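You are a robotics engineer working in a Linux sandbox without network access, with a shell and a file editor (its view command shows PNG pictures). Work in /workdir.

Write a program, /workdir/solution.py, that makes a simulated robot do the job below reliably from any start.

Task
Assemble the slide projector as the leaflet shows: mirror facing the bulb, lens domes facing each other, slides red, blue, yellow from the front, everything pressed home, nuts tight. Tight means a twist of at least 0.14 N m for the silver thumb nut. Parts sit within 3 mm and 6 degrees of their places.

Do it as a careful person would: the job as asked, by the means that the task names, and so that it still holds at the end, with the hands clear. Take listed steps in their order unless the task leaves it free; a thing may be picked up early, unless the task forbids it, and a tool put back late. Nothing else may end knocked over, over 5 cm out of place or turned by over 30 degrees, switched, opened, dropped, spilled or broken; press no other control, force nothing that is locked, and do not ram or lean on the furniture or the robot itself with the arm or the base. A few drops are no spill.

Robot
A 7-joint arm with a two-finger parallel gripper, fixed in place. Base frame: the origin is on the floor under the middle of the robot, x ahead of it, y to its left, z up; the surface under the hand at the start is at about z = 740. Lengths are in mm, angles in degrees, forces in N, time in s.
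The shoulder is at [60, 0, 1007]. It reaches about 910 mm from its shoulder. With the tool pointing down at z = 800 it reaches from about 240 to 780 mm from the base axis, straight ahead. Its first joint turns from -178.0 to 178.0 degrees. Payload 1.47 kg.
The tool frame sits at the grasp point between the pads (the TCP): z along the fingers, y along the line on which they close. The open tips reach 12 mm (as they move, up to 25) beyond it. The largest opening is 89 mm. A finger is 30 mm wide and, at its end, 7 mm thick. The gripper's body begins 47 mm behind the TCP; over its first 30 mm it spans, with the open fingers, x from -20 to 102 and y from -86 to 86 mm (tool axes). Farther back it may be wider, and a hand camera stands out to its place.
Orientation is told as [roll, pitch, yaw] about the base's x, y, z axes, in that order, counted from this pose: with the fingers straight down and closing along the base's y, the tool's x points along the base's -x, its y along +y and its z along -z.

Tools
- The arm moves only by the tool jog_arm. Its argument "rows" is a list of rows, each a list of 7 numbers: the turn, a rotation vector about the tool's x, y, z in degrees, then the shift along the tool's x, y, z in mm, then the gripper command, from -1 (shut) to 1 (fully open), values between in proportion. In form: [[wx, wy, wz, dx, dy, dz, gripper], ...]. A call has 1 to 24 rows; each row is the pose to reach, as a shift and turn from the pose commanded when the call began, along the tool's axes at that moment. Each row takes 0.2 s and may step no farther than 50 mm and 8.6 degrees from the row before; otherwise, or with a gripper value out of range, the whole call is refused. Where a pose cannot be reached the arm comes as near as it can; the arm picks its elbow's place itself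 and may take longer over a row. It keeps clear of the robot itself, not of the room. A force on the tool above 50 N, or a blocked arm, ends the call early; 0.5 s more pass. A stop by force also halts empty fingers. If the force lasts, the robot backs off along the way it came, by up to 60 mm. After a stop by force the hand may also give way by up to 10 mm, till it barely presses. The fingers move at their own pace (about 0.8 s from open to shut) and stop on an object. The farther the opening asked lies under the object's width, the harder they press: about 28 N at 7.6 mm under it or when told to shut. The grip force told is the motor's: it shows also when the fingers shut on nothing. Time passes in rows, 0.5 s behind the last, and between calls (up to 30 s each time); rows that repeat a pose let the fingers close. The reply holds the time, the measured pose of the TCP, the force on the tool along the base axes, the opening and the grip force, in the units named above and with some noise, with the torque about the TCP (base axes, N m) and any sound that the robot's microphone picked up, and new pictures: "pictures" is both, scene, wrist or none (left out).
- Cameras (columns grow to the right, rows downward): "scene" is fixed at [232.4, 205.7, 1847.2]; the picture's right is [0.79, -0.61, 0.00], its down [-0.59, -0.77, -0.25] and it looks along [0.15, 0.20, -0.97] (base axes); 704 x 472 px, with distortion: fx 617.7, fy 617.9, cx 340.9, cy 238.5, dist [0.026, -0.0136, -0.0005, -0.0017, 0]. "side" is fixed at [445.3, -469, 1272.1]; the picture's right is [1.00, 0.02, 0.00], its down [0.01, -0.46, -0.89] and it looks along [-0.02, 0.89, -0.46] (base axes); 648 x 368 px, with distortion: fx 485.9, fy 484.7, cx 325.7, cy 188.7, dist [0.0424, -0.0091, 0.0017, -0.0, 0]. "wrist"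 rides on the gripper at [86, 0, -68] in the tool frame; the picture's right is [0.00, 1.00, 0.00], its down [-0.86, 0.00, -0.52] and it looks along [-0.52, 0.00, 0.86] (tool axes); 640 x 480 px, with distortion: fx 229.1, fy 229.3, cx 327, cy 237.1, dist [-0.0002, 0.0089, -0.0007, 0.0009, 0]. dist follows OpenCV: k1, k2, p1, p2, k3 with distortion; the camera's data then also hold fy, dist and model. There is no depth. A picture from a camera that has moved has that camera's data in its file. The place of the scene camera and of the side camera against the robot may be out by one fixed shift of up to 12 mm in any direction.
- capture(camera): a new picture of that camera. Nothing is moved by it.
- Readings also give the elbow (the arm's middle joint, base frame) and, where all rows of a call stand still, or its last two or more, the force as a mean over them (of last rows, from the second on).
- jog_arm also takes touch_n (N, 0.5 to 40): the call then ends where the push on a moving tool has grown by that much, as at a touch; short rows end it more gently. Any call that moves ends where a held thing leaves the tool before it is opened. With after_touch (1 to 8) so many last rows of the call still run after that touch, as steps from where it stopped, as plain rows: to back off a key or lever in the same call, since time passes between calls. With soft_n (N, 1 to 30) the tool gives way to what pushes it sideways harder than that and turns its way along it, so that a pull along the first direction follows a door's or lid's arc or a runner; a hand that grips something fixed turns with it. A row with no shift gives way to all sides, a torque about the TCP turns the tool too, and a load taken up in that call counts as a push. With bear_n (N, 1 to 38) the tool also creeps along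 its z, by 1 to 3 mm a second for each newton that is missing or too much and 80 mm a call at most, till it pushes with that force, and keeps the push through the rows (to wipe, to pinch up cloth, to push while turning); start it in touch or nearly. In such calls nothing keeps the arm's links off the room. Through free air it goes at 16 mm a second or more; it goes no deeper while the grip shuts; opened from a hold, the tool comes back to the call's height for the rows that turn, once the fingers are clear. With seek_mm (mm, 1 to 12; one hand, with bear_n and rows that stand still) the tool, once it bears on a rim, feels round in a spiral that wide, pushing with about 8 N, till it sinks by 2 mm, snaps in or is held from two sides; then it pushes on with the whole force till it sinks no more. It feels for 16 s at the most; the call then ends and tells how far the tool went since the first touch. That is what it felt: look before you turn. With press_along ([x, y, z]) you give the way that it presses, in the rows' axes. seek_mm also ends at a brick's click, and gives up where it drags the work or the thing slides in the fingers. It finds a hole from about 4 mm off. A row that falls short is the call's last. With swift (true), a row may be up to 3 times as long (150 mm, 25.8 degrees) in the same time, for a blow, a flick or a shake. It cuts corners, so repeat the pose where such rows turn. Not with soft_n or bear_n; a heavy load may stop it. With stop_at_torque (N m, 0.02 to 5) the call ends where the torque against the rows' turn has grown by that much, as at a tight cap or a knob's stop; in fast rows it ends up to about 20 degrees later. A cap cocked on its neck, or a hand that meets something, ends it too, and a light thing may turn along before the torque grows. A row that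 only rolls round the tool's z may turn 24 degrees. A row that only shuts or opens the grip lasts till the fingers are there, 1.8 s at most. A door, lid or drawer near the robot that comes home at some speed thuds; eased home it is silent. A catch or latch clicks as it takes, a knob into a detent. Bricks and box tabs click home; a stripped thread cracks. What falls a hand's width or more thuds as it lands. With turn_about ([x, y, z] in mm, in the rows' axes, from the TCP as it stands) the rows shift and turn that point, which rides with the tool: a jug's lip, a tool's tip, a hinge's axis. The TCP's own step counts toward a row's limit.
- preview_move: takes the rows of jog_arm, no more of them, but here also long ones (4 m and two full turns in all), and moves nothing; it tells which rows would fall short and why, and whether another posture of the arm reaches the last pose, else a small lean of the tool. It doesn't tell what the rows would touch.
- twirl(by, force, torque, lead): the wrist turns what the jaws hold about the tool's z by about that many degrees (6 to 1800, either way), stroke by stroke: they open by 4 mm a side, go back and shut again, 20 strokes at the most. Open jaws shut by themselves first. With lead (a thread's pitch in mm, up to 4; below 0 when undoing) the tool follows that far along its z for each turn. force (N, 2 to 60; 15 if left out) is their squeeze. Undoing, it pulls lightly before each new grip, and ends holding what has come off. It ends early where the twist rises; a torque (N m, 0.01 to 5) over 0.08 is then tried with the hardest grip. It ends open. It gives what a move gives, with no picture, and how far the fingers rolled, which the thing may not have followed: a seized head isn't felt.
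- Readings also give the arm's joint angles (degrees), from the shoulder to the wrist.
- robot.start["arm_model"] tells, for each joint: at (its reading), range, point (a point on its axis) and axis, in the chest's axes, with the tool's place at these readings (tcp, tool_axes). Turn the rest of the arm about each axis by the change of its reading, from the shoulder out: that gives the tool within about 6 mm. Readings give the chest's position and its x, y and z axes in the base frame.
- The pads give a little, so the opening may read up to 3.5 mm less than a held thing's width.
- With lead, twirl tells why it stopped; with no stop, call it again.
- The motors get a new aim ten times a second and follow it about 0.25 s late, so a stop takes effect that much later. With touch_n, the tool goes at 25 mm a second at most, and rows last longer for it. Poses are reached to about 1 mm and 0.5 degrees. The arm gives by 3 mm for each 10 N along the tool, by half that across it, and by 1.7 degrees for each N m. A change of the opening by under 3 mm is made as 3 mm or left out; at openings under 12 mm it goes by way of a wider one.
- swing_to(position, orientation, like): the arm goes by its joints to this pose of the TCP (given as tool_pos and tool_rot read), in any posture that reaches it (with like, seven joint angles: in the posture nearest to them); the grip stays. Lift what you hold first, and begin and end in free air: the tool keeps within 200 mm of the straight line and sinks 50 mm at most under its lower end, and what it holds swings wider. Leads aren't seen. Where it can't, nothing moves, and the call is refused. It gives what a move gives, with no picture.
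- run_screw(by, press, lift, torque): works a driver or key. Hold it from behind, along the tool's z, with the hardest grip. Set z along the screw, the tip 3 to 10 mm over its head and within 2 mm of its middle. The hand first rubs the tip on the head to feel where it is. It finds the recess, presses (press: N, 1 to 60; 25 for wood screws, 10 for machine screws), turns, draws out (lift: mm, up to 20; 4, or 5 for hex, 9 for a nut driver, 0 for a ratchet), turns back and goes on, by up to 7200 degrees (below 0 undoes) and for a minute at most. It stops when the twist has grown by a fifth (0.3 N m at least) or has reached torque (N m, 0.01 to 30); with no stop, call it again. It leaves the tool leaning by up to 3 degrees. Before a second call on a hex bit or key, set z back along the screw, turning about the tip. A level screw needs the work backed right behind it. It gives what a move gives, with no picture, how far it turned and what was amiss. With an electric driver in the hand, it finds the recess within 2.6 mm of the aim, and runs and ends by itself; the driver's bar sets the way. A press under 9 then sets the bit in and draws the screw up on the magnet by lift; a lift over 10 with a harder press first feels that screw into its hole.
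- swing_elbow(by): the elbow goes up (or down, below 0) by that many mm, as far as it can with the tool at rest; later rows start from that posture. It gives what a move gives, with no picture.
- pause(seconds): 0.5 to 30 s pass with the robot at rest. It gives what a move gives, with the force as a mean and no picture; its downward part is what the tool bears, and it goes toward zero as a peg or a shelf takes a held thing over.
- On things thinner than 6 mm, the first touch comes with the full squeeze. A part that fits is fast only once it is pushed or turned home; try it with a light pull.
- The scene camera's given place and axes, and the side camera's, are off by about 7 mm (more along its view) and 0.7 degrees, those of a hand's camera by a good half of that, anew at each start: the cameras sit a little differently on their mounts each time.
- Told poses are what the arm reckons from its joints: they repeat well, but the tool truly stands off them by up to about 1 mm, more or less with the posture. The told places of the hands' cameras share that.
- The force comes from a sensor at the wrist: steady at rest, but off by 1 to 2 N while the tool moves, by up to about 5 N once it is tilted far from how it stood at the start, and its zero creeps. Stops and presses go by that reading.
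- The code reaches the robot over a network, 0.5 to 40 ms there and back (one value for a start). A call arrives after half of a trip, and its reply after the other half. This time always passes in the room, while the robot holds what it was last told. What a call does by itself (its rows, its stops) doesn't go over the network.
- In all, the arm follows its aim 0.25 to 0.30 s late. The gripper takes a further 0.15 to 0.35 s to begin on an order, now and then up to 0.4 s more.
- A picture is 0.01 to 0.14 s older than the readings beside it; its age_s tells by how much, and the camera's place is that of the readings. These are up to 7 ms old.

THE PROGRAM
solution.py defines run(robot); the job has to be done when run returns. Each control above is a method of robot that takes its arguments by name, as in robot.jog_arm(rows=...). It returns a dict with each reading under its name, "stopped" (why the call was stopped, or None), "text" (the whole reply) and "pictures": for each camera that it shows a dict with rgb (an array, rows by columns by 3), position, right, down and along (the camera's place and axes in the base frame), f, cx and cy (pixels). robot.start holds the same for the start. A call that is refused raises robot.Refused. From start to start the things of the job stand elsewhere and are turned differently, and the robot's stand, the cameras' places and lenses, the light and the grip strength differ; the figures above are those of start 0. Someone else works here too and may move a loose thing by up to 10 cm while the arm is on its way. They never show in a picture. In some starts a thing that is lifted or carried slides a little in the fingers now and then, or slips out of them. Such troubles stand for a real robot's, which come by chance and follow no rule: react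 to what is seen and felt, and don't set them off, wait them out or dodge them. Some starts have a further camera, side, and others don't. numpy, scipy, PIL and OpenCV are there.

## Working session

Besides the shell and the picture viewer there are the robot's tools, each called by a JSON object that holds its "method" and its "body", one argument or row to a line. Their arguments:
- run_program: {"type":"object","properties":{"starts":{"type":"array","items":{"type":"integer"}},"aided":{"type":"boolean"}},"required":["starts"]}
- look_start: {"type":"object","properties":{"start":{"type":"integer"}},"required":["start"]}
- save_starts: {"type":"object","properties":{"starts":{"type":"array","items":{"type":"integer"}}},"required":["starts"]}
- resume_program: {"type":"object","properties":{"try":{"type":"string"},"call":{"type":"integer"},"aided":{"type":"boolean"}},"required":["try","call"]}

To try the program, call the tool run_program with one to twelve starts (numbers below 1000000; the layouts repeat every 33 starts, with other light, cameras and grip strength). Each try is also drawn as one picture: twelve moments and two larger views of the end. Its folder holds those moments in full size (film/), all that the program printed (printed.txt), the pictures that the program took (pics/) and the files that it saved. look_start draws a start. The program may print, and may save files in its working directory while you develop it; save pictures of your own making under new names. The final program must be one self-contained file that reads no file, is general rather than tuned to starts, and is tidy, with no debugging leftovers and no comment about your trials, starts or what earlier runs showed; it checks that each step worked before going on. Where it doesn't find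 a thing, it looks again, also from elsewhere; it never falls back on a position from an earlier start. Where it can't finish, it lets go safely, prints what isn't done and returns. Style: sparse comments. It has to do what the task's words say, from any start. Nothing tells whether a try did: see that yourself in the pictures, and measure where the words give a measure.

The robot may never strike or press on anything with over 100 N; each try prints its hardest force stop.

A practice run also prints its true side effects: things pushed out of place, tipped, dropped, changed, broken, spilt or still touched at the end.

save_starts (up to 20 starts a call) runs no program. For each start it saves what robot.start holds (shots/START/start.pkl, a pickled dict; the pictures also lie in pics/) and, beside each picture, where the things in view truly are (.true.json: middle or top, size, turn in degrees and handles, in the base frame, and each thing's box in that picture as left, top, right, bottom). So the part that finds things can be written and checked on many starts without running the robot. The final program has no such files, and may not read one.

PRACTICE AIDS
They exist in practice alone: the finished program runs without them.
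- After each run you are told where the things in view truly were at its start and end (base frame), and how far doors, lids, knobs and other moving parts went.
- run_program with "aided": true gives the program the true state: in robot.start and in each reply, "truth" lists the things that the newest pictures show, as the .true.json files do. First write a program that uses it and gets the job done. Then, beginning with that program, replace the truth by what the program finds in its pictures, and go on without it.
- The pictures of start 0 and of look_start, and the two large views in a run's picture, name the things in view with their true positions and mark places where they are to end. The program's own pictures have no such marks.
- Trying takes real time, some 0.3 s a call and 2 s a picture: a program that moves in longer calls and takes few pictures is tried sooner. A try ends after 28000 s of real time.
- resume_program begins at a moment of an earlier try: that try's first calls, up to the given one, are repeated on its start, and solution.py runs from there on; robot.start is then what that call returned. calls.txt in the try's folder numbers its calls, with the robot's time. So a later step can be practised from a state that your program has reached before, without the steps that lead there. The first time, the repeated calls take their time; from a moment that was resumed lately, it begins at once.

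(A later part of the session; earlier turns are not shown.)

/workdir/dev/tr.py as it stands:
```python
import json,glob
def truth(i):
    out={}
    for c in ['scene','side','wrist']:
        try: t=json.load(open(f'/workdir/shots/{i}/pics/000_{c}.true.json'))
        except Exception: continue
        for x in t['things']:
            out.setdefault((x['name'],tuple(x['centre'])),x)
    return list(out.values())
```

```bash
cd /workdir && cat src/h_job.py
```

```text
# ---------------------------------------------------------------- the job

class Trouble(Exception):
    pass


LOOSE_PARTS = ('house', 'barrel', 'carrier', 'cowl', 'bulb', 'knob') + NUTS
IN_HAND = (1.5, 0.25, 1.0, 0.5, 3, 0.5)
HOST_PLAY = {'bed': (2, 2, 0.2, 0.1, 0.1, 0.04), 'house': (2, 2, 0.3, 0.2, 0.2, 0.3),
             'carrier': (2, 2, 0.3, 0.2, 0.5, 0.3)}
CLOSE_REACHES = (8, 5, 3, 2, 1.5, 1.5)
HOVER = 50


class Job:
    def __init__(self, robot):
        self.arm, self.world, self.camera = Arm(robot), World(None), Camera()
        self.kin, self.faults = self.arm.kin, (Trouble, robot.Refused)
        self.held = self.grip = self.bearing = None
        self.lost, self.done = set(), []

    def space(self, *without):
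        return Space(self.world, self.kin, *without)

    def check(self, stopped):
        if stopped:
            raise Trouble(stopped)

    def travel(self, goal):
        arm = self.arm
        load = self.held and (shape_of(self.held), self.grip)
        path = route(self.space(self.held), arm.T, arm.joints, goal, max(arm.width, arm.opening), load)
        if path is None:
            raise Trouble('no clear way for the hand')
        self.check(arm.follow(path))
        log('travel', len(path), untwist(inv(goal) @ arm.T), arm.joints.round())
        if norm(untwist(inv(goal) @ arm.T)) > 8:
            raise Trouble('the arm fell short')

    def rise(self, height=HOVER):
        return self.arm.move(shifted(self.arm.T, height * Z), step=15)

    # Looking

    def look(self):
        arm = self.arm
        arm.follow([arm.T], pictures='wrist')
        return View(arm.reading['pictures']['wrist'], self.camera, arm.T, arm.width)

    def look_at(self, point, distance, rolls):
        views = []
        for roll in rolls:
            T = viewpoint(self.space(self.held), point, distance, roll)
            if T is not None:
                self.travel(T)
                views.append(self.look())
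        return views

    def wide_views(self, turns=(-32, 0, 32)):
        views = []
        for turn in turns:
            outward = rot(Z, self.bearing + turn)
            self.travel(pose(self.kin.shoulder + outward @ (510, 0, 0), outward @ rot(Y, -35) @ HALF_TURN @ DOWN))
            views.append(self.look())
        return views

    def near_views(self, roll=80):
        places = sorted((body.middle for body in self.world.boards + [self.world['bed']]), key=self.kin.bearing)
        return [view for side, row in ((-roll, places[::-1]), (roll, places)) for x, y, _ in row
                for view in self.look_at(np.array([x, y, TABLE_Z + 20]), 170, [side])]

    def survey(self):
        """Finds the table and everything on it, and calibrates the hand camera on the way."""
        arm = self.arm
        points = table_points(View(arm.robot.start['pictures']['scene'], Camera()))
        self.bearing = self.kin.bearing(np.median(points[norm(points[:, :2], axis=1) < 900], 0))
        arm.move(pose(np.r_[arm.T[:2, 3], 1000], arm.T[:3, :3]))
        views = self.wide_views()
        table = cv2.convexHull(np.float32(np.concatenate([table_points(view) for view in views])[:, :2]))[:, 0]
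        for roll in (80, 50, 110):
            world = self.world = World(table)
            world.put(world.find_leaflet(world.evidence(views)))
            world.find_boards(views)
            world.put(world.find_bed(world.evidence(views)))
            world.put(world.search('house', world.evidence(views)))
            near = self.near_views(roll)
            views = views[:3] + near
            fit(world.without('leaflet'), views, world.without(), (8, 6, 4, 3), calibrate=True)
            world.find_racked(world.evidence(near))
            fit(world.without('leaflet'), views, world.without(), calibrate=True)
            log('fixtures', {b.name: round(agreement(b, views, world.without()), 2) for b in world.without()})
            if all(agreement(body, views, world.without()) > 0.3 for body in world.boards + [world['bed']]):
                break
            self.camera.offset = np.eye(4)
        else:
            raise Trouble('the bed and the boards were not found')
        for name in LOOSE_PARTS:
            world.put(world.search(name, world.evidence(views, name)))
            log('found', name, np.array(world[name].scores), world[name].middle, angle_between(world[name].T[:3, 2], Z).round(1))
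        fit(world.without('leaflet'), views, world.without(), (2, 1.5), calibrate=True)
        log('camera', untwist(self.camera.offset))
        keep('survey', views, world)

    def spot(self, name, views):
        """Measures a part where it is expected, and tells whether it is there."""
        world = self.world
        if not views:
            return False
        body = world.judge(rivals(name, world[name].T, STILL), world.evidence(views, name), CLOSE_REACHES)
        log('spot', name, body.change, np.array(body.scores))
        keep(name, views, world)
        if body.score < 0.45:
            return False
        world.put(body)
        return True

    def find(self, name):
        """Looks for a part around its last place, then all over the table."""
        world, place = self.world, self.world[name].middle
        place[2] = TABLE_Z + 20
        self.arm.opening = FULL_OPENING
        for roll, region in ((60, dict(around=place, radius=150)), (80, {}), (120, {})):
            views = self.look_at(place, 190, (-roll, roll)) if region else self.near_views(roll) + self.wide_views()
            body = world.search(name, world.evidence(views, name), True, **region)
            log('find', name, np.array(body.scores), body.middle, body.T[2, :3])
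            world.put(body)
            keep('find ' + name, views, world)
            close = self.look_at(body.middle, 80 + body.shape.reach, (-70, 70))
            world.put(world.search(name, world.evidence(close + views[:2], name), True, around=body.middle, radius=40))
            if self.spot(name, close):
                self.lost.discard(name)
                return
        raise Trouble('it was not found')

    def find_bed(self):
        world, place = self.world, self.world['bed'].middle
        views = self.look_at(place, 220, (-70, 70))
        rest = World(world.table, [body for body in world.without('bed', self.held) if body.name not in world.hosts])
        world.carry(rest.find_bed(rest.evidence(views), around=place, radius=140))
        log('find bed', world['bed'].middle - place, np.array(world['bed'].scores))

    # Handling

    def take(self, name, plan):
        """Picks a part up. Gives up, with the hand clear, if the part isn't where the plan has it."""
        arm, world = self.arm, self.world
        planned = world[name]
        on_part = inv(planned.T) @ plan.source @ plan.hold.T
        log('take', name, round(plan.cost, 1), plan.hold.width, plan.opening, [round(angle_between((T @ plan.hold.T)[:3, 2], -Z)) for T in (plan.source, plan.target)])
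        arm.opening = plan.opening
        self.travel(shifted(planned.T @ on_part, HOVER * Z))
        if not self.spot(name, [self.look()]):
            self.lost.add(name)
            return False
        if np.abs(untwist(inv(planned.T) @ world[name].T)).max() > 4:
            return False
        grasp = world[name].T @ on_part
        arm.descend(grasp, (35, 22, 12, 9, 6, 4, 2, 0), 6)
        log('down', untwist(inv(grasp) @ arm.T), arm.force)
        blocked = arm.T[2, 3] - grasp[2, 3] > 2.5
        if not blocked:
            arm.grip(0)
            log('grip', plan.hold.width, arm.width, arm.reading['finger_force'], arm.force, untwist(inv(grasp) @ arm.T))
            if -3.5 < arm.width - plan.hold.width < 2 and arm.width > 1:
                self.held, self.grip = name, inv(plan.hold.T)
                self.check(self.rise())
                return True
            arm.grip(plan.opening)
        self.rise()
        plan.hold.cost += 1.5
        if blocked:
            self.lost.update([name] + self.neighbours(name))
        return False

    def neighbours(self, name):
        """The loose parts near a part, nearest first."""
        world = self.world
        gaps = {other: norm(world[other].middle - world[name].middle) - world[other].shape.reach
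                for other in LOOSE_PARTS if other != name and other not in self.done}
        return [other for other in sorted(gaps, key=gaps.get) if gaps[other] < 110]

    def fetch(self, name, targets, rise):
        """Takes a part with a grip that suits one of the targets, regripping or clearing the way if need be."""
        world, parked = self.world, False

        def direct(*without):
            return plan_move(self.space(name, *without), name, world[name].T, targets, rise)

        def detour(bound, *without):
            return plan_detour(self.space(name, *without), name, world[name].T, targets, rise, bound)

        def clear_way(helps):
            for other in self.neighbours(name):
                aside = helps(other) and plan_detour(self.space(other), other, world[other].T, [], 0, np.inf)
                if aside:
                    self.park(other, aside)
                    return True
            return False

        for _ in range(8):
            while self.lost:
                self.find(min(self.lost))
            plan = direct()
            if plan is None and clear_way(direct):
                continue
            cost = plan.cost if plan else np.inf
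            first_leg = cost > (40 if parked else 12) and detour(cost)
            if first_leg:
                parked = self.park(name, first_leg)
            elif plan is None:
                if not clear_way(lambda other: detour(cost, other)):
                    self.lost.add(name)
            elif self.take(name, plan):
                return plan
        raise Trouble('it could not be picked up')

    def park(self, name, plan):
        """Moves a part to a free place, and tells whether it did."""
        log('park', name, plan.target[:3, 3])
        if not self.take(name, plan):
            return False
        self.set_down(plan.target)
        return True

    def set_down(self, target):
        arm = self.arm
        self.travel(shifted(target, 25 * Z) @ inv(self.grip))
        self.measure_grip(self.look())
        stopped = arm.descend(target @ inv(self.grip), (18, 13, 9, *np.arange(7, -6, -1.5)), 3.5)
        self.check(stopped and 'left the tool' in stopped and stopped)
        self.release(target)

    def release(self, T):
        """Opens the fingers on a part that now rests at T, and lifts the hand off."""
        arm = self.arm
        self.world.put(Body(self.held, T))
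        self.held = None
        arm.grip(min(arm.width + 2 * PLACE_GAPS[0], FULL_OPENING))
        self.rise()

    def measure_grip(self, view):
        """Finds how the part sits between the fingers, allowing for its having slid or swung."""
        world, name = self.world, self.held
        T, pads = view.tool @ self.grip, apply(view.tool, (0, 0, tip_length(view.width) - 8))
        guesses = [T] + [shifted(T, -drop * Z) for drop in (4, 8)]
        guesses += [turned(T, rot(view.tool[:3, 1], angle), pads) for angle in (-18, -9, 9, 18)]
        bodies = [Body(name, guess, IN_HAND, view.tool) for guess in guesses]
        scores = []
        for body in bodies:
            fit([body], [view], world.without(name), (6, 4, 3, 2, 1.5, 1.5))
            scores.append(agreement(body, [view], world.without(name)) + 0.1 * (body is bodies[0]))
        world.put(bodies[np.argmax(scores)])
        log('in hand', untwist(inv(view.tool) @ world[name].T @ inv(self.grip)), np.array(scores))
        self.grip = inv(view.tool) @ world[name].T

    def aim(self, step, seat):
        """Hovers over the seat and measures part and host in one picture. Returns the tool's goal."""
        world = self.world
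        for _ in range(2):
            self.travel(shifted(world[step.host].T @ seat, (step.run + 12) * Z) @ inv(self.grip))
            view = self.look()
            self.measure_grip(view)
            T = world[step.host].T
            host = Body(step.host, T, HOST_PLAY[step.host], T @ pose(seat[:3, 3]))
            fit([host], [view], world.without(), (6, 4, 3, 2, 1.5, 1.5))
            match, count = agreement(host, [view], world.without()), len(Outline(host, view, world.without()).points)
            log('aim', host.change, round(match, 2), count)
            keep(step.name + ' aim', [view], world)
            if count < 60 or match > 0.14:
                if count >= 60:
                    world.carry(host)
                break
            self.find_bed()
        return world[step.host].T @ seat @ inv(self.grip)

    def insert(self, step, seat):
        """Lets the held part down into its seat by feel. Returns the tool's goal."""
        arm = self.arm
        heights = [step.run + 8, step.run + 5]
        while heights[-1] > -4:
            heights.append(heights[-1] - (4 if 7 < heights[-1] < step.run - 4 else 2.5 if heights[-1] > step.run + 3 else 1.5))
        slack = 3 if step.name in SNAP_FITS else 1.8

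        def seated():
            if 'left the tool' in (arm.reading['stopped'] or ''):
                raise Trouble('it slipped out of the fingers')
            log('depth', arm.T[:3, 3] - goal[:3, 3], arm.force)
            return arm.T[2, 3] - goal[2, 3] < slack

        for x, y in ((0, 0), (0, 0), (0.6, 0.6), (-0.6, -0.6), (0.6, -0.6), (-0.6, 0.6)):
            goal = shifted(self.aim(step, seat), (x, y, 0))
            arm.descend(goal, heights, 4)
            if not seated():
                arm.bear(5) if step.name in SLIDES else arm.bear(max(step.push, 8), seek_mm=3)
            if seated():
                arm.bear(step.push)
                log('pressed', arm.T[:3, 3] - goal[:3, 3], arm.force)
                arm.bear(1)
                return goal
            self.check(self.rise(goal[2, 3] + step.run + 12 - arm.T[2, 3]))
        raise Trouble('it does not go into its place')

    def press_home(self, name):
        """Pushes a snap fit down with the shut finger tips."""
        arm, body = self.arm, self.world[name]
        top = pose(apply(body.T, Z * body.shape.size[2]) + tip_length(0) * Z, aligning(arm.T[:3, 2], -Z) @ arm.T[:3, :3])
        if self.kin.solve(top, arm.joints) is None:
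            top = arm.T
            top[:3, 3] = apply(body.T, Z * (body.shape.size[2] + 15 * abs(top[2, 0]))) - tip_length(0) * top[:3, 2]
        arm.opening = 0
        self.travel(shifted(top, 25 * Z))
        arm.descend(top, (15, 10, 7, *np.arange(5, -5, -1.5)), 4)
        for force in (20, 30, SNAP_FORCE, SNAP_FORCE):
            if not arm.snapped:
                arm.bear(force)
                log('press', force, arm.T[:3, 3] - top[:3, 3], arm.force)
        arm.bear(3)
        height = arm.T[2, 3] - top[2, 3]
        log('top', height)
        self.rise(30)
        if not arm.snapped and height > 1.5:
            raise Trouble('it does not snap home')

    def tighten(self, goal):
        """Runs the nut in the hand down its stud until the twist holds."""
        arm = self.arm
        for _ in range(6):
            stopped = arm.call('twirl', by=1800, torque=NUT_TORQUE, lead=THREAD_PITCH)
            log('twirl', arm.T[:3, 3] - goal[:3, 3])
            if stopped and 'torque' in stopped:
                return
        raise Trouble('it does not get tight')

    def install(self, step):
        arm, world, name = self.arm, self.world, step.name
        plan = self.fetch(name, likenesses(name, world[step.host].T @ step.seat), step.run + 12)
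        arm.snapped = False
        goal = self.insert(step, inv(world[step.host].T) @ plan.target)
        seat = world[step.host].T @ step.seat
        trial(self, step, goal)
        if name in NUTS:
            self.held = None
            self.tighten(goal)
            self.held, seat = name, shifted(seat, -THREAD_RUN * Z)
        self.release(seat)
        if name in SNAP_FITS and not arm.snapped:
            self.press_home(name)
        self.verify(step)
        world.hosts[name] = step.host
        self.done.append(name)

    def verify(self, step):
        world, name = self.world, step.name
        view = self.look()
        body = Body(name, world[name].T, (2, 2, 1, 2, 2, 2))
        fit([body], [view], world.without(), (5, 3, 2, 1.5))
        log('verify', body.change, round(agreement(body, [view], world.without()), 2))
        keep(name + ' set', [view], world)

    def recover(self):
        """Gets the hand empty and clear after trouble."""
        arm, name = self.arm, self.held
        if name:
            self.lost.add(name)
            self.world.put(Body(name, arm.T @ self.grip))
            width = arm.width
            arm.grip(0)
            if arm.width > max(1, width - 2):
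                self.rise()
                space = self.space(name)
                T = arm.T @ self.grip
                poses = [P for parking in parkings(space, name, T[:3, 3]) for R in attitudes(name, True) for P in parking(R)]
                target = space.best(Hold(inv(self.grip), arm.width, 0), poses, 25, PLACE_GAPS)[1]
                if target is not None:
                    self.set_down(target)
                    return
            self.held = None
        self.rise()

    def work(self, steps=STEPS):
        for step in steps:
            log('==', step.name)
            mark(self, step)
            for attempt in range(5):
                try:
                    self.install(step)
                    break
                except self.faults as trouble:
                    log('TROUBLE', trouble)
                    self.recover()
                    if attempt == 4:
                        raise Trouble(f'{step.name}: {trouble}')

    def withdraw(self):
        self.arm.opening = FULL_OPENING
        self.wide_views([0])


def run(robot):
    job = Job(robot)
    try:
        job.survey()
        job.work()
    except job.faults as trouble:
        print('Stopped:', trouble)
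    job.withdraw()
    missing = [step.name for step in STEPS if step.name not in job.done]
    print('Not done: ' + ', '.join(missing) if missing else 'The projector is assembled.')
```

```bash
cd /workdir && cat src/c_view.py src/d_sight.py
```

```text
# ---------------------------------------------------------------- pictures

FLAT = (30, 30, 0.2, 0.1, 0.1, 20)
RACKED = (2, 2, 0.3, 1, 1, 2)
STILL = (8, 8, 0.3, 0.8, 0.8, 6)
LOOSE = (30, 30, 4, 6, 6, 20)


def tip_length(width):
    """How far the finger tips reach beyond the TCP at an opening."""
    return np.sqrt(55 ** 2 - (width / 2 - 9) ** 2) - 30


def finger_solids(width):
    h, tip, solids = width / 2, tip_length(width), []
    for s in (-1, 1):
        solids += [solid('black', 15, (s * h, s * (h + 7)), (tip - 39, tip)),
                   solid('black', 8, (s * (h + 7), s * (h + 13)), (tip - 39, tip - 7)),
                   solid('black', 15, (s * h, s * (h + 17)), (tip - 70, tip - 39)),
                   solid('black', 10, (s * (h + 10), s * (h + 30)), (tip - 70, tip - 48)),
                   solid('black', 10, (s * (h + 10), s * (h + 42)), (tip - 88, tip - 60))]
    return solids


@lru_cache(None)
def hand_shape(width):
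    return Shape(finger_solids(width) + [
        solid('black', 25, 52, (-90, -47)), solid('black', 38, 52, (-190, -90)), solid('black', 55, 55, (-320, -190)),
        solid('black', (-57, -25), 22, (-120, -78)), solid('black', (68, 106), 18, (-92, -50)),
        solid('black', (35, 75), 18, (-125, -76))], 30)


class Body:
    """A shape at a pose. `play` is how far that pose may be off along and about the axes of `frame`."""

    def __init__(self, name, T, play=FLAT, frame=None, shape=None):
        self.name, self.T, self.play = name, T, np.array(play, float)
        self.shape = shape or shape_of(name)
        self.frame = pose(self.middle) if frame is None else frame
        self.guess, self.change = T, np.zeros(6)

    @property
    def middle(self):
        return apply(self.T, self.shape.middle)

    def nudge(self, change):
        self.change = self.change + change
        self.T = self.frame @ twist(self.change) @ inv(self.frame) @ self.guess


def to_lab(rgb):
    lab = cv2.cvtColor(np.clip(rgb / 255, 0, 1).astype(np.float32).reshape(-1, 1, 3), cv2.COLOR_RGB2Lab)
    return lab.reshape(rgb.shape) * np.float32([1, 1.3, 1.3])


def sample(image, uv):
    flat = uv.reshape(-1, 2)
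    padded = np.zeros((len(flat) // 256 + 1, 256, 2), np.float32)
    padded.reshape(-1, 2)[:len(flat)] = flat
    values = cv2.remap(image, padded, None, cv2.INTER_LINEAR, borderMode=cv2.BORDER_REPLICATE)
    return values.reshape(-1, *image.shape[2:])[:len(flat)].reshape(uv.shape[:-1] + image.shape[2:])


class Camera:
    """What is learnt about a camera: its offset from the told place, and the light it sees."""

    def __init__(self):
        self.offset, self.light = np.eye(4), np.ones(3)


class View:
    def __init__(self, picture, camera, tool=None, width=0):
        self.rgb, self.camera, self.tool, self.width = picture['rgb'], camera, tool, width
        self.picture = picture  # DEV
        axes = np.array([picture['right'], picture['down'], picture['along']]).T
        self.told = pose(picture['position'], orthonormal(axes))
        self.slack = np.eye(4)
        self.focal = np.array([picture['f'], picture.get('fy', picture['f'])])
        self.centre = np.array([picture['cx'], picture['cy']])
        self.dist = np.array(picture.get('dist', np.zeros(5)), float)

    @property
    def T(self):
        return self.told @ self.camera.offset @ self.slack

    @property
    def eye(self):
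        return self.T[:3, 3]

    @cached_property
    def lab(self):
        return cv2.GaussianBlur(to_lab(self.rgb), (0, 0), 0.6)

    def project(self, points):
        local = apply(inv(self.T), points)
        depth = np.maximum(local[..., 2], 1)
        x, y = np.clip(local[..., 0] / depth, -3, 3), np.clip(local[..., 1] / depth, -3, 3)
        k1, k2, p1, p2 = self.dist[:4]
        r2 = x * x + y * y
        scale = 1 + r2 * (k1 + r2 * k2) + 2 * (p1 * y + p2 * x)
        return np.stack([x * scale + p2 * r2, y * scale + p1 * r2], -1) * self.focal + self.centre, depth

    def rays(self, uv):
        flat = ((np.asarray(uv, float) - self.centre) / self.focal).reshape(-1, 1, 2)
        xy = cv2.undistortPoints(flat, np.eye(3), self.dist)[:, 0]
        return np.c_[xy, np.ones(len(xy))] @ self.T[:3, :3].T

    def on_plane(self, uv, z):
        rays = self.rays(uv)
        return self.eye + rays * ((z - self.eye[2]) / np.minimum(rays[:, 2], -1e-3))[:, None]

    @cached_property
    def clear(self):
        """1 where the picture is not covered by the hand."""
        h, w = self.rgb.shape[:2]
        mask = np.zeros((h, w), np.uint8)
        if self.tool is not None:
            for centre, half, *_ in finger_solids(self.width):
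                uv = self.project(apply(self.tool, centre + CUBE * half))[0]
                cv2.fillConvexPoly(mask, cv2.convexHull(np.int32(np.round(uv))), 1)
            mask = cv2.dilate(mask, np.ones((7, 7), np.uint8))
            mask[int(0.79 * h):] = 1
        mask[:4] = mask[-4:] = mask[:, :4] = mask[:, -4:] = 1
        return np.float32(1 - mask)

    def shows(self, body):
        return sample(self.clear, self.project(apply(body.T, body.shape.patches[0][:60]))[0]).mean() > 0.25

    def trace(self, targets, bodies, floor=TABLE_Z):
        """Casts rays at the targets: share of the way to the first hit, its material and shade."""
        rays = targets - self.eye
        t = np.where(rays[:, 2] < 0, (floor - 0.5 - self.eye[2]) / np.minimum(rays[:, 2], -1e-6), 1e6)
        material, up = np.full(len(rays), MATERIAL['table']), np.ones(len(rays))
        directions = unit(rays)
        for body in bodies:
            to_body = body.middle - self.eye
            along = directions @ to_body
            near = np.flatnonzero(to_body @ to_body - along * np.abs(along) < body.shape.reach ** 2)
            if len(near):
                hit, m, normal = body.shape.cast(apply(inv(body.T), self.eye), rays[near] @ body.T[:3, :3])
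                first = hit < t[near]
                i = near[first]
                t[i], material[i], up[i] = hit[first], m[first], normal[first] @ body.T[2, :3]
        return t, material, 0.68 + 0.32 * np.clip(up, -0.5, 1)


class Outline:
    """The edges of a body that show in a view, with the colours due on either side."""

    def __init__(self, body, view, others):
        self.body, self.view = body, view
        P, tangent, out, owner = body.shape.edges(apply(inv(body.T), view.eye))
        R, scene = body.T[:3, :3], [body] + [b for b in others if b.name != body.name]
        world = apply(body.T, P)
        uv, depth = view.project(world)
        across = np.cross(tangent @ R.T, unit(world - view.eye))
        keep = np.flatnonzero((sample(view.clear, uv) > 0.99) & (depth > 25) & (norm(across, axis=1) > 0.2))
        keep = keep[view.trace(world[keep] + 0.05 * out[keep] @ R.T, scene, TABLE_Z - 4)[0] > 1 - 1.0 / depth[keep]]
        self.points, self.tangent, self.owner = P[keep], tangent[keep], owner[keep]
        step = unit(across[keep]) * (depth[keep] / view.focal[0])[:, None]
        self.sides, colours = [], []
        for side in (-1, 1):
            _, material, shade = view.trace(world[keep] + side * 1.2 * step, scene)
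            self.sides.append(material)
            colours.append(COLOURS[material] * shade[:, None])
        self.step = step @ R
        self.change = to_lab(colours[1]) - to_lab(colours[0]) if len(keep) else np.zeros((0, 3))

    def locate(self):
        """Image places of the edge points, and the normals there."""
        view, T = self.view, self.body.T
        uv, _ = view.project(apply(T, self.points))
        along = unit(view.project(apply(T, self.points + 0.3 * self.tangent))[0] - uv)
        normal = along[:, ::-1] * (1, -1)
        side = ((view.project(apply(T, self.points + self.step))[0] - uv) * normal).sum(1)
        return uv, normal * np.where(side < 0, -1, 1)[:, None]

    def slopes(self, normal):
        """How the edge points move along their normals with the camera, the body and the view."""
        view, frame = self.view, self.body.frame
        world = apply(self.body.T, self.points)
        local = apply(inv(view.T), world)
        across = normal * view.focal / local[:, 2:]
        by_point = np.c_[across, -(across * local[:, :2]).sum(1) / local[:, 2]]
        by_camera = -np.c_[by_point, np.radians(np.cross(local, by_point))]
        by_point = by_point @ view.T[:3, :3].T @ frame[:3, :3]
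        by_turn = np.radians(np.cross(apply(inv(frame), world) - self.body.change[:3], by_point))
        return np.c_[by_camera, by_point, by_turn, by_camera]

    def measure(self, reach):
        """For each edge point: normal, distance in pixels to the picture's edge, and weight."""
        uv, normal = self.locate()
        offsets = np.arange(-reach - 1.5, reach + 1.6, 0.5)
        line = uv[:, None] + offsets[:, None] * normal[:, None]
        aside = normal[:, None, ::-1] * (1, -1)
        profile = sum(sample(self.view.lab, line + k * aside) for k in (-1, 0, 1)) / 3
        slope = profile[:, 2:] - profile[:, :-2]
        size = norm(slope, axis=2)
        signed = np.einsum('nkc,nc->nk', slope, unit(self.change))
        distinct = (self.sides[0] != self.sides[1]) & (norm(self.change, axis=1) > 8)
        response = np.where(distinct[:, None], size * np.clip(0.4 + signed / (size + 1e-6), 0, 1), 0.7 * size)
        mid, before, after = response[:, 1:-1], response[:, :-2], response[:, 2:]
        peaks = np.sqrt(mid) * ((mid >= before) & (mid > after)) * np.exp(-(offsets[2:-2] / reach) ** 2)
        n, k = np.arange(len(uv)), peaks.argmax(1)
        curve = np.minimum(before[n, k] + after[n, k] - 2 * mid[n, k], -1e-6)
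        miss = offsets[2:-2][k] + np.clip(0.25 * (before[n, k] - after[n, k]) / curve, -0.25, 0.25)
        strength = mid[n, k] * (peaks[n, k] > 0)
        return normal, miss, strength ** 2 / (strength ** 2 + 9)


def fit(bodies, views, scene, reaches=(4, 3, 2, 1.5), calibrate=False):
    """Moves the bodies (and the camera's offset) until their edges lie on those in the pictures."""
    camera, first_view = views[0].camera, 6 + 6 * len(bodies)
    mount = (8, 8, 8, 1, 1, 1) if calibrate else (1e-3,) * 6
    slack = (0.25, 0.25, 0.25, 0.05, 0.05, 0.05) if len(views) > 1 else (1e-3,) * 6
    stiffness = np.concatenate([mount, *[b.play for b in bodies], *[slack] * len(views)]) ** -2.0
    scene = [b for b in scene if b.name not in [a.name for a in bodies]] + bodies
    for round_, reach in enumerate(reaches):
        if round_ % 2 == 0:
            outlines = [(i, k, Outline(body, view, scene))
                        for i, body in enumerate(bodies) for k, view in enumerate(views)]
        state = [untwist(camera.offset) * calibrate, *[b.change for b in bodies],
                 *[untwist(v.slack) * (len(views) > 1) for v in views]]
        found = []
        for i, k, outline in outlines:
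            if len(outline.points) > 3:
                normal, miss, weight = outline.measure(reach)
                columns = np.r_[0:6, 6 + 6 * i:12 + 6 * i, first_view + 6 * k:first_view + 6 * k + 6]
                found.append((columns, outline.slopes(normal), miss, weight))
        step = np.zeros(len(stiffness))
        for scale in (0.6, 0.35, 0.25):
            H, g = np.diag(stiffness), -stiffness * np.concatenate(state)
            for columns, J, miss, weight in found:
                weighted = J.T * weight / (1 + ((miss - J @ step[columns]) / (scale * reach)) ** 2) ** 2
                H[np.ix_(columns, columns)] += weighted @ J
                g[columns] += weighted @ miss
            step = np.linalg.solve(H, g)
        camera.offset = camera.offset @ twist(step[:6] * calibrate)
        for body, change in zip(bodies, step[6:].reshape(-1, 6)):
            body.nudge(change)
        for view, change in zip(views, step[first_view:].reshape(-1, 6)):
            view.slack = view.slack @ twist(change)


def agreement(body, views, scene):
    """The share of a body's edges that the pictures bear out."""
    hits = total = 0
    for view in views:
        outline = Outline(body, view, scene)
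        if len(outline.points) > 3:
            _, miss, weight = outline.measure(2.5)
            due = np.clip(norm(outline.change, axis=1) / 15, 0.2, 1) / norm(body.middle - view.eye)
            hits, total = hits + due @ (weight * np.exp(-(miss / 0.9) ** 2)), total + due.sum()
    return hits / (total + 0.02)


def blur(image, sigma):
    small = cv2.resize(np.float32(image), None, fx=1 / 8, fy=1 / 8, interpolation=cv2.INTER_AREA)
    return cv2.resize(cv2.GaussianBlur(small, (0, 0), sigma / 8), image.shape[1::-1])


def table_points(view):
    """Points of the green table top that show in a view."""
    log = np.log(cv2.blur(view.rgb, (7, 7)) + 12.0)
    green = (log[..., 1] - 0.6 * log[..., 0] - 0.4 * log[..., 2]) * view.clear
    mask = np.uint8(green > np.quantile(green, 0.9) - 0.06)
    _, labels, stats, _ = cv2.connectedComponentsWithStats(cv2.erode(mask, np.ones((9, 9), np.uint8)))
    large = (stats[labels, cv2.CC_STAT_AREA] > 0.2 * stats[1:, cv2.CC_STAT_AREA].max(initial=0)) & (labels > 0)
    points = view.on_plane(np.argwhere(large[::6, ::6])[:, ::-1] * 6, TABLE_Z)
    return points[norm(points[:, :2], axis=1) < 1150]


class Evidence:
    """For each pixel, how much better a material explains it than the known bodies do."""

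    def __init__(self, view, known, table):
        self.view, self.maps = view, {}
        h, w = view.rgb.shape[:2]
        uv = np.mgrid[:h:2, :w:2][::-1].reshape(2, -1).T + 0.5
        ground = view.on_plane(uv, TABLE_Z)
        due = view.trace(ground, known)[1]
        due[(due == MATERIAL['table']) & (inset(table, ground) < -3)] = -1
        self.due = due.reshape(h // 2, w // 2).repeat(2, 0).repeat(2, 1)
        rgb = cv2.GaussianBlur(np.float32(view.rgb), (0, 0), 0.7)
        self.lab = to_lab(rgb / self.light(rgb))
        self.usable = view.clear * cv2.erode(np.uint8((self.due >= 0) & (self.due != MATERIAL['paper'])), None, iterations=2)
        self.base = np.zeros((h, w), np.float32)
        for m in np.unique(due[due >= 0]):
            here = self.due == m
            self.base[here] = self.misfit(m, self.lab[here]) * (1 if m <= MATERIAL['wood'] else 0.4)

    def light(self, rgb):
        """The light on the table and the boards, smoothed over the picture."""
        ratio = np.log((rgb + 3) / (COLOURS[self.due] + 3))
        usable = (self.due >= 0) & (self.due <= MATERIAL['wood']) & (self.view.clear > 0)
        if usable.sum() < 2000:
            return self.view.camera.light
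        samples = ratio[usable][::16]
        tint = samples - samples.mean(1, keepdims=True)
        keys, index, counts = np.unique(np.round(tint[:, ::2] / 0.06), axis=0, return_inverse=True, return_counts=True)
        field = usual = np.median(samples[index == (counts * (norm(keys, axis=1) < 3.5)).argmax()], 0)
        for tolerance in (0.04, 0.035):
            off = cv2.blur(ratio - field, (5, 5))
            agree = usable & (off.std(2) < tolerance) & (np.abs(off.mean(2)) < 0.6)
            field = (blur(ratio * agree[..., None], 36) + 0.01 * usual) / (blur(agree, 36) + 0.01)[..., None]
        self.view.camera.light = np.exp(usual)
        return np.exp(field)

    @staticmethod
    def misfit(material, lab):
        colour, dark, bright = list(MATERIALS.values())[material]
        curve = to_lab(np.geomspace(dark, bright, 12)[:, None] * colour)
        a, b = (np.interp(lab[..., 0], curve[:, 0], curve[:, k]) for k in (1, 2))
        beyond = lab[..., 0] - np.clip(lab[..., 0], curve[0, 0], curve[-1, 0])
        tolerance = 2.5 + 0.13 * np.hypot(a, b)
        error = ((lab[..., 1] - a) ** 2 + (lab[..., 2] - b) ** 2) / tolerance ** 2 + (beyond / 3) ** 2
        return np.float32(np.minimum(2 * np.log1p(error / 3), 5))

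    def __getitem__(self, material):
        if material not in self.maps:
            self.maps[material] = np.clip(self.base - self.misfit(material, self.lab), -2, 3) * self.usable
        return self.maps[material]


def inset(polygon, points):
    """How far points lie inside a convex, counter-clockwise polygon."""
    inward = unit(np.roll(polygon, -1, 0) - polygon)[:, ::-1] * (-1, 1)
    return (points[..., :2] @ inward.T - (polygon * inward).sum(1)).min(-1)


def colour_scores(shape, R, places, evidence, count=60):
    """How well a shape, turned by R, matches the colours at each of the places, and ends where they end."""
    points, normals, materials = shape.patches
    chosen = np.flatnonzero((normals @ R[2] > -0.3) & (materials != MATERIAL['glass']))[:count]
    points, normals, materials = places[:, None] + points[chosen] @ R.T, normals[chosen] @ R.T, materials[chosen]
    halo, outward = footprint(shape, R, count // 2)
    total = weight = spill = rim = 0
    for seen in evidence:
        to_eye = unit(seen.view.eye - places - R @ shape.middle)
        uv, depth = seen.view.project(points)
        facing = np.maximum(to_eye @ normals.T, 0) * sample(seen.usable, uv) * np.minimum(300 / depth, 2) ** 2
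        weight = weight + facing.sum(1)
        for m in np.unique(materials):
            total = total + (sample(seen[m], uv[:, materials == m]) * facing[:, materials == m]).sum(1)
        uv, depth = seen.view.project(places[:, None] + halo)
        facing = (to_eye @ outward.T > -0.05) * sample(seen.usable, uv) * np.minimum(300 / depth, 2) ** 2
        rim = rim + facing.sum(1)
        spill = spill + (np.maximum(sample(seen[shape.main], uv), 0) * facing).sum(1)
    return total / (weight + 0.15 * len(chosen)) - spill / (rim + 0.1 * len(halo))


def footprint(shape, R, count):
    """Points on the ground just around a shape, and the outward directions there."""
    corners = shape.corners @ R.T
    hull = cv2.convexHull(np.float32(corners[:, :2]))[:, 0]
    sides = np.roll(hull, -1, 0) - hull
    ends = np.cumsum(norm(sides, axis=1))
    along = (np.arange(count) + 0.5) / count * ends[-1]
    i = np.searchsorted(ends, along)
    outward = unit(sides[i])[:, ::-1] * (1, -1)
    points = hull[i] + sides[i] - unit(sides[i]) * (ends[i] - along)[:, None] + (3 + 0.04 * shape.reach) * outward
    return np.c_[points, np.full(count, corners[:, 2].min())], np.c_[outward, np.zeros(count)]


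def rivals(name, T, play):
    """A body at T and, if its ends differ, the same body turned end for end."""
    body = Body(name, T, play)
    if name == 'house' or name in ('barrel', 'bulb') and abs(T[2, 2]) < 0.7:
        up = T[:3, 2] if name == 'house' else unit(Z - T[:3, 2] * T[2, 2])
        return [body, Body(name, turned(T, rot(up, 180), body.middle), play)]
    return [body]


class World:
    """Where the things are, as far as they have been seen."""

    def __init__(self, table, bodies=()):
        self.table, self.bodies, self.hosts = table, {body.name: body for body in bodies}, {}

    def __getitem__(self, name):
        return self.bodies[name]

    def put(self, body):
        self.bodies[body.name] = body

    def carry(self, body):
        """Updates a body, and with it everything that sits on it."""
        change = body.T @ inv(self[body.name].T)
        for name, host in self.hosts.items():
            if host == body.name:
                self.carry(Body(name, change @ self[name].T))
        self.put(body)

    def without(self, *names):
        return [body for body in self.bodies.values() if body.name not in names]

    @property
    def boards(self):
        return [self[name] for name in BOARDS if name in self.bodies]

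    def ground(self, points):
        """The height of the table or board under each point."""
        height = np.full(points.shape[:-1], float(TABLE_Z))
        for board in self.boards:
            height[(np.abs(apply(inv(board.T), points)) < board.shape.half[0])[..., :2].all(-1)] = TABLE_Z + 9
        return height

    def on_table(self, points, margin=0):
        """Which points lie over the open table or the boards."""
        inside = inset(self.table, points) > margin
        if 'leaflet' in self.bodies:
            local = apply(inv(self['leaflet'].T), points)
            inside &= (norm(points[:, :2], axis=1) < 1010) & ((local[:, 0] < -8) | (np.abs(local[:, 1]) > 218))
        return inside

    def resting(self, name, R, place, play=LOOSE):
        """A body turned by R, let down with its middle over the place."""
        shape = shape_of(name)
        T = pose(np.r_[place[:2], 0] - R @ shape.middle, R)
        points = apply(T, shape.skin)
        return Body(name, shifted(T, Z * (self.ground(points) - points[:, 2]).max()), play)

    def leanings(self, body):
        """The body itself, and how it would lie if it has tipped over a board's edge."""
        bodies = [body]
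        for board, k in itertools.product(self.boards, (0, 1)):
            local = apply(inv(board.T), body.middle)
            beyond = np.abs(local[:2]) - board.shape.half[0, :2]
            if -6 < beyond[k] < body.shape.reach and beyond[1 - k] < 10:
                hinge = np.cross(Z, board.T[:3, k] * np.sign(local[k]))
                steepest = np.degrees(np.arctan(9 / body.shape.size.max())) * 2
                bodies += [self.resting(body.name, rot(hinge, a) @ body.T[:3, :3], body.middle)
                           for a in (steepest / 2, steepest)]
        return bodies

    def candidates(self, name, evidence, ways, around=0, radius=930, count=4):
        """The poses on the table at which the colours match a thing best."""
        shape = shape_of(name)
        step = float(np.clip(np.sort(shape.size)[1] / 4, 4, 20))
        ticks = [np.arange(low, high, step) for low, high in zip(self.table.min(0), self.table.max(0))]
        grid = np.stack(np.meshgrid(*ticks, [0.0]), -1).reshape(-1, 3)
        grid = grid[self.on_table(grid)]
        grid = grid[norm((grid - around)[:, :2], axis=1) < radius]
        grid[:, 2] = TABLE_Z if name in FIXTURES else self.ground(grid)
        materials = np.flatnonzero(np.bincount(shape.patches[2]) > 0.2 * len(shape.patches[2]))
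        found = []
        for attitude in ways:
            core = shape.patches[0].mean(0)
            lift = Z * (core @ attitude[2] - (shape.skin @ attitude[2]).min())
            hint = sum(sample(cv2.dilate(np.maximum(seen[m], 0), np.ones((5, 5))), seen.view.project(grid + lift)[0])
                       for seen in evidence for m in materials)
            places = grid[np.argsort(-hint)[:int(np.clip(16 * (shape.reach / step) ** 2, 600, 3000))]] + lift
            spins = name not in ROUND or abs(attitude[2, 2]) < 0.9
            turn = min(15, np.degrees(1.5 * step / shape.reach))
            for yaw in np.arange(0, 360, turn) if spins else [0]:
                R = rot(Z, yaw) @ attitude
                scores = colour_scores(shape, R, places - R @ core, evidence, 30)
                found += [(scores[i], R, places[i], turn * spins) for i in np.argsort(-scores)[:12 if spins else 200]]
        picked, best = [], []
        for _, R, place, turn in sorted(found, key=lambda f: -f[0]):
            if len(best) < 3 * count and all(norm(place - p) > 0.5 * shape.reach or norm(rotvec(R @ Q.T)) > 40
                                             for Q, p in picked):
                picked.append((R, place))
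                for share in (0.7, 0.7, 0.35, 0.18):
                    nearby = place + share * step * np.mgrid[-1:2, -1:2, :1].reshape(3, -1).T
                    turns = [rot(Z, a) @ R for a in {-share * turn, 0, share * turn}]
                    scores = np.array([colour_scores(shape, Q, nearby - Q @ core, evidence, 200) for Q in turns])
                    i, k = np.unravel_index(scores.argmax(), scores.shape)
                    R, place = turns[i], nearby[k]
                best.append((scores[i, k], pose(place - R @ core, R)))
        distinct = []
        for _, T in sorted(best, key=lambda b: -b[0]):
            if all(norm(untwist(inv(T) @ other) / (step, step, step, 15, 15, 15)) > 1 for other in distinct):
                distinct.append(T)
        return distinct[:count]

    def judge(self, bodies, evidence, reaches=(5, 3, 2, 1.5)):
        """Fits rival guesses at one thing and returns the best, with its score."""
        views = [seen.view for seen in evidence]
        for body in bodies:
            showing = [view for view in views if view.shows(body)] or views
            scene = self.without(body.name)
            fit([body], showing, scene, reaches)
            colour = colour_scores(body.shape, body.T[:3, :3], body.T[None, :3, 3], evidence, 200)[0]
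            body.scores = colour, agreement(body, showing, scene)
            body.score = body.scores[1] + 0.25 * np.clip(colour, -2, 1.5)
        return max(bodies, key=lambda body: body.score)

    def evidence(self, views, *names):
        return [Evidence(view, self.without(*names), self.table) for view in views]

    def search(self, name, evidence, fallen=False, **region):
        """The best match for a loose part, resting flat unless the pictures say otherwise."""
        ways = attitudes(name, fallen)
        poses = self.candidates(name, evidence, ways, count=3 + len(ways), **region)
        guesses = [self.resting(name, T[:3, :3], apply(T, shape_of(name).middle)) for T in poses]
        guesses = [body for guess in guesses for body in self.leanings(guess)]
        board, homes = HOMES.get(kind_of(name), (None, []))
        homes = [Body(name, self[board].T @ T, STILL) for T in homes]
        free = self.judge(rivals(name, self.judge(guesses + homes, evidence).T, LOOSE), evidence)
        up = max((R[2] for R in ways), key=lambda up: up @ free.T[2, :3])
        level = self.resting(name, free.T[:3, :3] @ aligning(up, free.T[2, :3]), free.middle, STILL)
        level = self.judge([level] + [body for body in homes if norm(body.middle - free.middle) < 6], evidence)
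        return level if level.score > free.score - 0.05 and norm(level.middle - free.middle) < 5 else free

    def find_leaflet(self, evidence):
        """Finds the leaflet by its bottom edge; it faces the robot."""
        poses = [T if T[:2, 0] @ T[:2, 3] > 0 else T @ pose(30 * X, HALF_TURN)
                 for T in self.candidates('hem', evidence, [UPRIGHT], radius=np.inf)]
        return self.judge([Body('leaflet', T) for T in poses], evidence, (8, 6, 4, 3))

    def find_bed(self, evidence, **region):
        poses = self.candidates('bed', evidence, [UPRIGHT], count=5, **region)
        guesses = [Body('bed', T @ pose(R=R)) for T in poses for R in (UPRIGHT, HALF_TURN)]
        return self.judge(guesses, evidence, (10, 6, 4, 3, 2, 1.5))

    def find_boards(self, views):
        """Finds both boards, and tells them apart by what stands in their racks."""
        for name in BOARDS:
            evidence = self.evidence(views, name)
            guesses = [Body(name, T @ pose(R=rot(Z, a)), shape=SHAPES['board'])
                       for T in self.candidates('board', evidence, [UPRIGHT]) for a in (0, 90)]
            self.put(self.judge(guesses, evidence, (12, 8, 5, 3, 2, 1.5)))
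        evidence, wobble = self.evidence(views), np.mgrid[-8:9:4, -8:9:8, :1].reshape(3, -1).T

        def stock(board, T):
            return sum(max(colour_scores(shape_of(name), T[:3, :3], apply(T, rack + wobble), evidence).max()
                           for name in names) for names, racks in RACKS[board] for rack in np.array(racks))

        turns = [[board.T @ pose(R=rot(Z, a)) for a in (0, 90, 180, 270)] for board in self.boards]
        scores = np.array([[[stock(name, T) for T in poses] for name in BOARDS] for poses in turns])
        order = max(((0, 1), (1, 0)), key=lambda o: scores[(0, 1), o].max(1).sum())
        for i, k in enumerate(order):
            self.put(Body(BOARDS[k], turns[i][scores[i, k].argmax()]))
        fit(self.boards, views, self.without(), (12, 8, 5, 3))

    def find_racked(self, evidence):
        """Shares out the racks among the plates, slides and strap that stand in them."""
        for board in self.boards:
            for names, racks in RACKS[board.name]:
                poses = [board.T @ pose(rack) for rack in racks]
                scores = np.array([[colour_scores(shape_of(name), T[:3, :3], T[None, :3, 3], evidence, 200)[0]
                                    for T in poses] for name in names])
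                order = max(itertools.permutations(range(len(names))), key=lambda o: scores[range(len(o)), o].sum())
                for name, k in zip(names, order):
                    self.put(Body(name, poses[k], RACKED))
```

```bash
cd /workdir && cat dev/dbg.py dev/base.py dev/plantest.py dev/build.py dev/ed.py; ls runs | tail; ls runs/014* | head -50; ls
```

```text
import pickle, time, os, json
np.set_printoptions(precision=2, suppress=True, linewidth=200, legacy='1.25')
KEPT, CALLS = [], [0]
LOG = open('log.txt', 'w')
def log(*a):
    print(f'[{CALLS[0]}]', *a, file=LOG, flush=True)
def keep(tag, views, world):
    d = dict(tag=tag, table=world.table, offset=views[0].camera.offset, bodies={b.name: b.T for b in world.without()},
             views=[dict(pic=v.picture, T=v.tool, w=v.width) for v in views])
    KEPT.append(0)
    pickle.dump(d, open(f'k{len(KEPT):03d}_{tag.replace(" ", "_")}.pkl', 'wb'))
_call = Arm.call
def call(self, name, **a):
    r = _call(self, name, **a)
    CALLS[0] += 1
    extra = [l for l in self.reading['text'].split('\n') if not l.startswith(('t:', 'tool_', 'contact_f', 'mean force', 'wrist_t', 'grip_w', 'finger_f', 'joint', 'elbow', 'chest', 'stopped in row')) and l.strip()]
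    if extra or r and 'as was asked' not in r:
        log('   >>', r, extra)
    return r
Arm.call = call
def trial(job, step, goal):
    pass
def mark(job, step):
    w = job.world
    pickle.dump(dict(call=CALLS[0], table=w.table, hosts=w.hosts, bodies={b.name: b.T for b in w.without()}, offset=job.camera.offset,
                     bearing=job.bearing, done=job.done, lost=job.lost, opening=job.arm.opening), open(f'state_{step.name.replace(" ", "_")}.pkl', 'wb'))
def resume(path, only=None):
    def survey(job):
        d = pickle.load(open('/workdir/runs/' + path, 'rb'))
        job.world = World(d['table'], [Body(n, T) for n, T in d['bodies'].items()])
        job.world.hosts, job.camera.offset, job.bearing, job.done, job.lost = d['hosts'], d['offset'], d['bearing'], d['done'], d['lost']
        job.arm.opening = d['opening']; CALLS[0] = d['call']
        STEPS[:] = [s for s in STEPS if s.name not in job.done][:only]
    Job.survey = survey
import sys,pickle,json,os,glob,time
sys.path.insert(0,'/workdir/dev')
exec(compile(''.join(open(f).read() for f in sorted(glob.glob('/workdir/src/*.py'))),'/tmp/all.py','exec'))
open('/tmp/all.py','w').write(''.join(open(f).read() for f in sorted(glob.glob('/workdir/src/*.py'))))
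from PIL import Image
from mont import mont
from tr import truth
np.set_printoptions(precision=2,suppress=True,linewidth=170)
def load(st,run='009'):
    cam=Camera(); return [View(x['pic'],cam,x['T'],x['w']) for x in pickle.load(open(f'/workdir/runs/{run}_start{st}/shots.pkl','rb'))]
NAMES={'bed':'bed','mirror':'mirror','lens':'condenser','filter':'filter','house':'house','carrier':'carrier','red slide':'red glass','blue slide':'blue glass','yellow slide':'yellow glass','barrel':'barrel','strap':'strap','bulb':'bulb','cowl':'cowl','knob':'knob','nut':'nut'}
def err(b,st):
    k=NAMES.get(b.name.rstrip(' 12'))
    if not k: return np.r_[b.middle,heading(b.T[:3,0])].round(0)
    t=min((x for x in truth(st) if k in x['name']),key=lambda x:norm(b.middle-x['centre']))
    ax=b.T[:3,2] if k=='barrel' else b.T[:3,0]
    return np.r_[b.middle-t['centre'],wrap(heading(ax)-t['yaw']),angle_between(b.T[:3,2],Z),t['tilt']].round(1)
def overlay(v,B,s=2,names=None,box=None):
    im=cv2.resize(v.rgb,None,fx=s,fy=s,interpolation=cv2.INTER_CUBIC); im=(255*(im/255)**0.8).astype('u1'); allu=[]
    for b in B:
        if names and b.name not in names: continue
        o=Outline(b,v,B)
        if not len(o.points): continue
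        uv,_=o.locate(); allu.append(uv)
        for u in (uv+.5)*s-.5: cv2.circle(im,tuple(np.int32(np.round(u*16))),12,(255,0,255),-1,cv2.LINE_AA,4)
    if box:
        c=np.concatenate(allu) if allu else np.array([[320,240]]); c=(c.min(0)+c.max(0))/2*s
        return Image.fromarray(im).crop((int(c[0]-box[0]/2),int(c[1]-box[1]/2),int(c[0]+box[0]/2),int(c[1]+box[1]/2)))
    return Image.fromarray(im)
def kept(path):
    d=pickle.load(open(glob.glob('/workdir/runs/'+path)[0],'rb')); cam=Camera(); cam.offset=d['offset']; W=World(d['table'])
    for n,T in d['bodies'].items(): W.put(Body(n,T))
    return [View(x['pic'],cam,x['T'],x['w']) for x in d['views']],W
exec(open('/workdir/dev/base.py').read())
def true_world(st):
    W=World(None); W.table=np.array([[-300,-300],[1200,-300],[1200,1200],[-300,1200.]]); T=truth(st)
    def get(k): return [x for x in T if k in x['name']]
    def U(x,z): return pose((*x['centre'][:2],z),rot(Z,x['yaw']))
    W.put(Body('bed',U(get('bed')[0],740)))
    ob=U(get('filter')[0],740)@pose((-55,85,0)); W.put(Body('optics board',ob))
    sb=U(get('red glass')[0],740)@pose((60,90,0)); W.put(Body('slides board',sb))
    for n,r in zip(('lens 1','mirror','lens 2','filter'),PLATE_RACKS): W.put(Body(n,ob@pose(r)))
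    for n,r in zip(('yellow slide','red slide','blue slide'),SLIDE_RACKS): W.put(Body(n,sb@pose(r)))
    W.put(Body('strap',sb@pose(STRAP_RACK))); W.put(Body('nut 2',sb@pose((98,-95,9))))
    for n in ('house','barrel','carrier','cowl','bulb','knob','nut 1'):
        x=get(NAMES[n.rstrip(' 1')])[0]; R=rot(Z,x['yaw'])
        if n=='barrel' or (n=='bulb' and x['tilt']>45): R=R@LYING
        b=Body(n,pose(np.array(x['centre'])-R@shape_of(n).middle,R))
        if n not in('barrel','bulb') and x['tilt']>2:
            b=min(W.leanings(W.resting(n,R,b.middle)),key=lambda c:abs(angle_between(c.T[:3,2],Z)-x['tilt']))
        W.put(b)
    return W
if __name__=='__main__':
  for st in map(int,sys.argv[1:]):
    W=true_world(st); kin=Kinematics(pickle.load(open(f'/workdir/shots/{st}/start.pkl','rb'))); o=[]; t=time.time()
    for s in STEPS:
        sp=Space(W,kin,s.name); tg=W[s.host].T@s.seat
        p=plan_move(sp,s.name,W[s.name].T,likenesses(s.name,tg),s.run+12)
        if p is None or p.cost>12:
            t1=time.time(); d=plan_detour(sp,s.name,W[s.name].T,likenesses(s.name,tg),s.run+12,p.cost if p else np.inf)
            o.append(f"{s.name.upper()} direct {p and round(p.cost,1)} detour {d and (round(d.cost,1),d.hold.width,[round(angle_between((T@d.hold.T)[:3,2],-Z)) for T in (d.source,d.target)])} {time.time()-t1:.0f}s")
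        else:
            a,b=(angle_between((T@p.hold.T)[:3,2],-Z) for T in (p.source,p.target))
            if p.cost>7.5: o.append(f'{s.name} c{p.cost:.1f} w{p.hold.width:.0f} t{a:.0f}/{b:.0f}')
        W.put(Body(s.name,tg))
    print(st,f'{time.time()-t:.0f}s',', '.join(o),flush=True)
import sys,glob
files=sorted(glob.glob('/workdir/src/*.py'))
s=''.join(open(f).read() for f in files)
for extra in sys.argv[1:]: s+='\n\n'+open(extra).read()
open('/workdir/solution.py','w').write(s.rstrip()+'\n')
def sub(f,a,b,n=1):
    f='/workdir/src/'+f if '/' not in f else f
    s=open(f).read(); assert s.count(a)>=1,(f,a); open(f,'w').write(s.replace(a,b,n))
009_start26
009_start30
009_start35
009_start6
009_start9
010_start16
011_start16
012_start16
013_start1
014_start1
calls.txt
film
film.png
k001_survey.pkl
k002_bulb.pkl
k003_bulb_aim.pkl
k004_bulb_set.pkl
k005_knob.pkl
k006_knob_aim.pkl
k007_knob_set.pkl
k008_mirror.pkl
k009_mirror_aim.pkl
k010_mirror_set.pkl
k011_lens_1.pkl
k012_lens_1_aim.pkl
k013_lens_1_set.pkl
k014_lens_2.pkl
k015_lens_2_aim.pkl
k016_lens_2_set.pkl
k017_filter.pkl
k018_filter_aim.pkl
k019_filter_set.pkl
k020_house.pkl
k021_house_aim.pkl
k022_house_set.pkl
k023_cowl.pkl
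k024_cowl_aim.pkl
k025_cowl_set.pkl
k026_barrel.pkl
k027_find_barrel.pkl
k028_barrel.pkl
k029_barrel.pkl
k030_barrel.pkl
k031_barrel.pkl
k032_barrel_aim.pkl
k033_barrel_set.pkl
k034_strap.pkl
k035_find_strap.pkl
k036_strap.pkl
k037_strap.pkl
k038_find_strap.pkl
k039_strap.pkl
k040_strap.pkl
k041_find_strap.pkl
k042_strap.pkl
k043_strap.pkl
k044_find_strap.pkl
k045_strap.pkl
k046_strap.pkl
k047_find_strap.pkl
dev
pics
runs
shots
solution.py
src
start0
```

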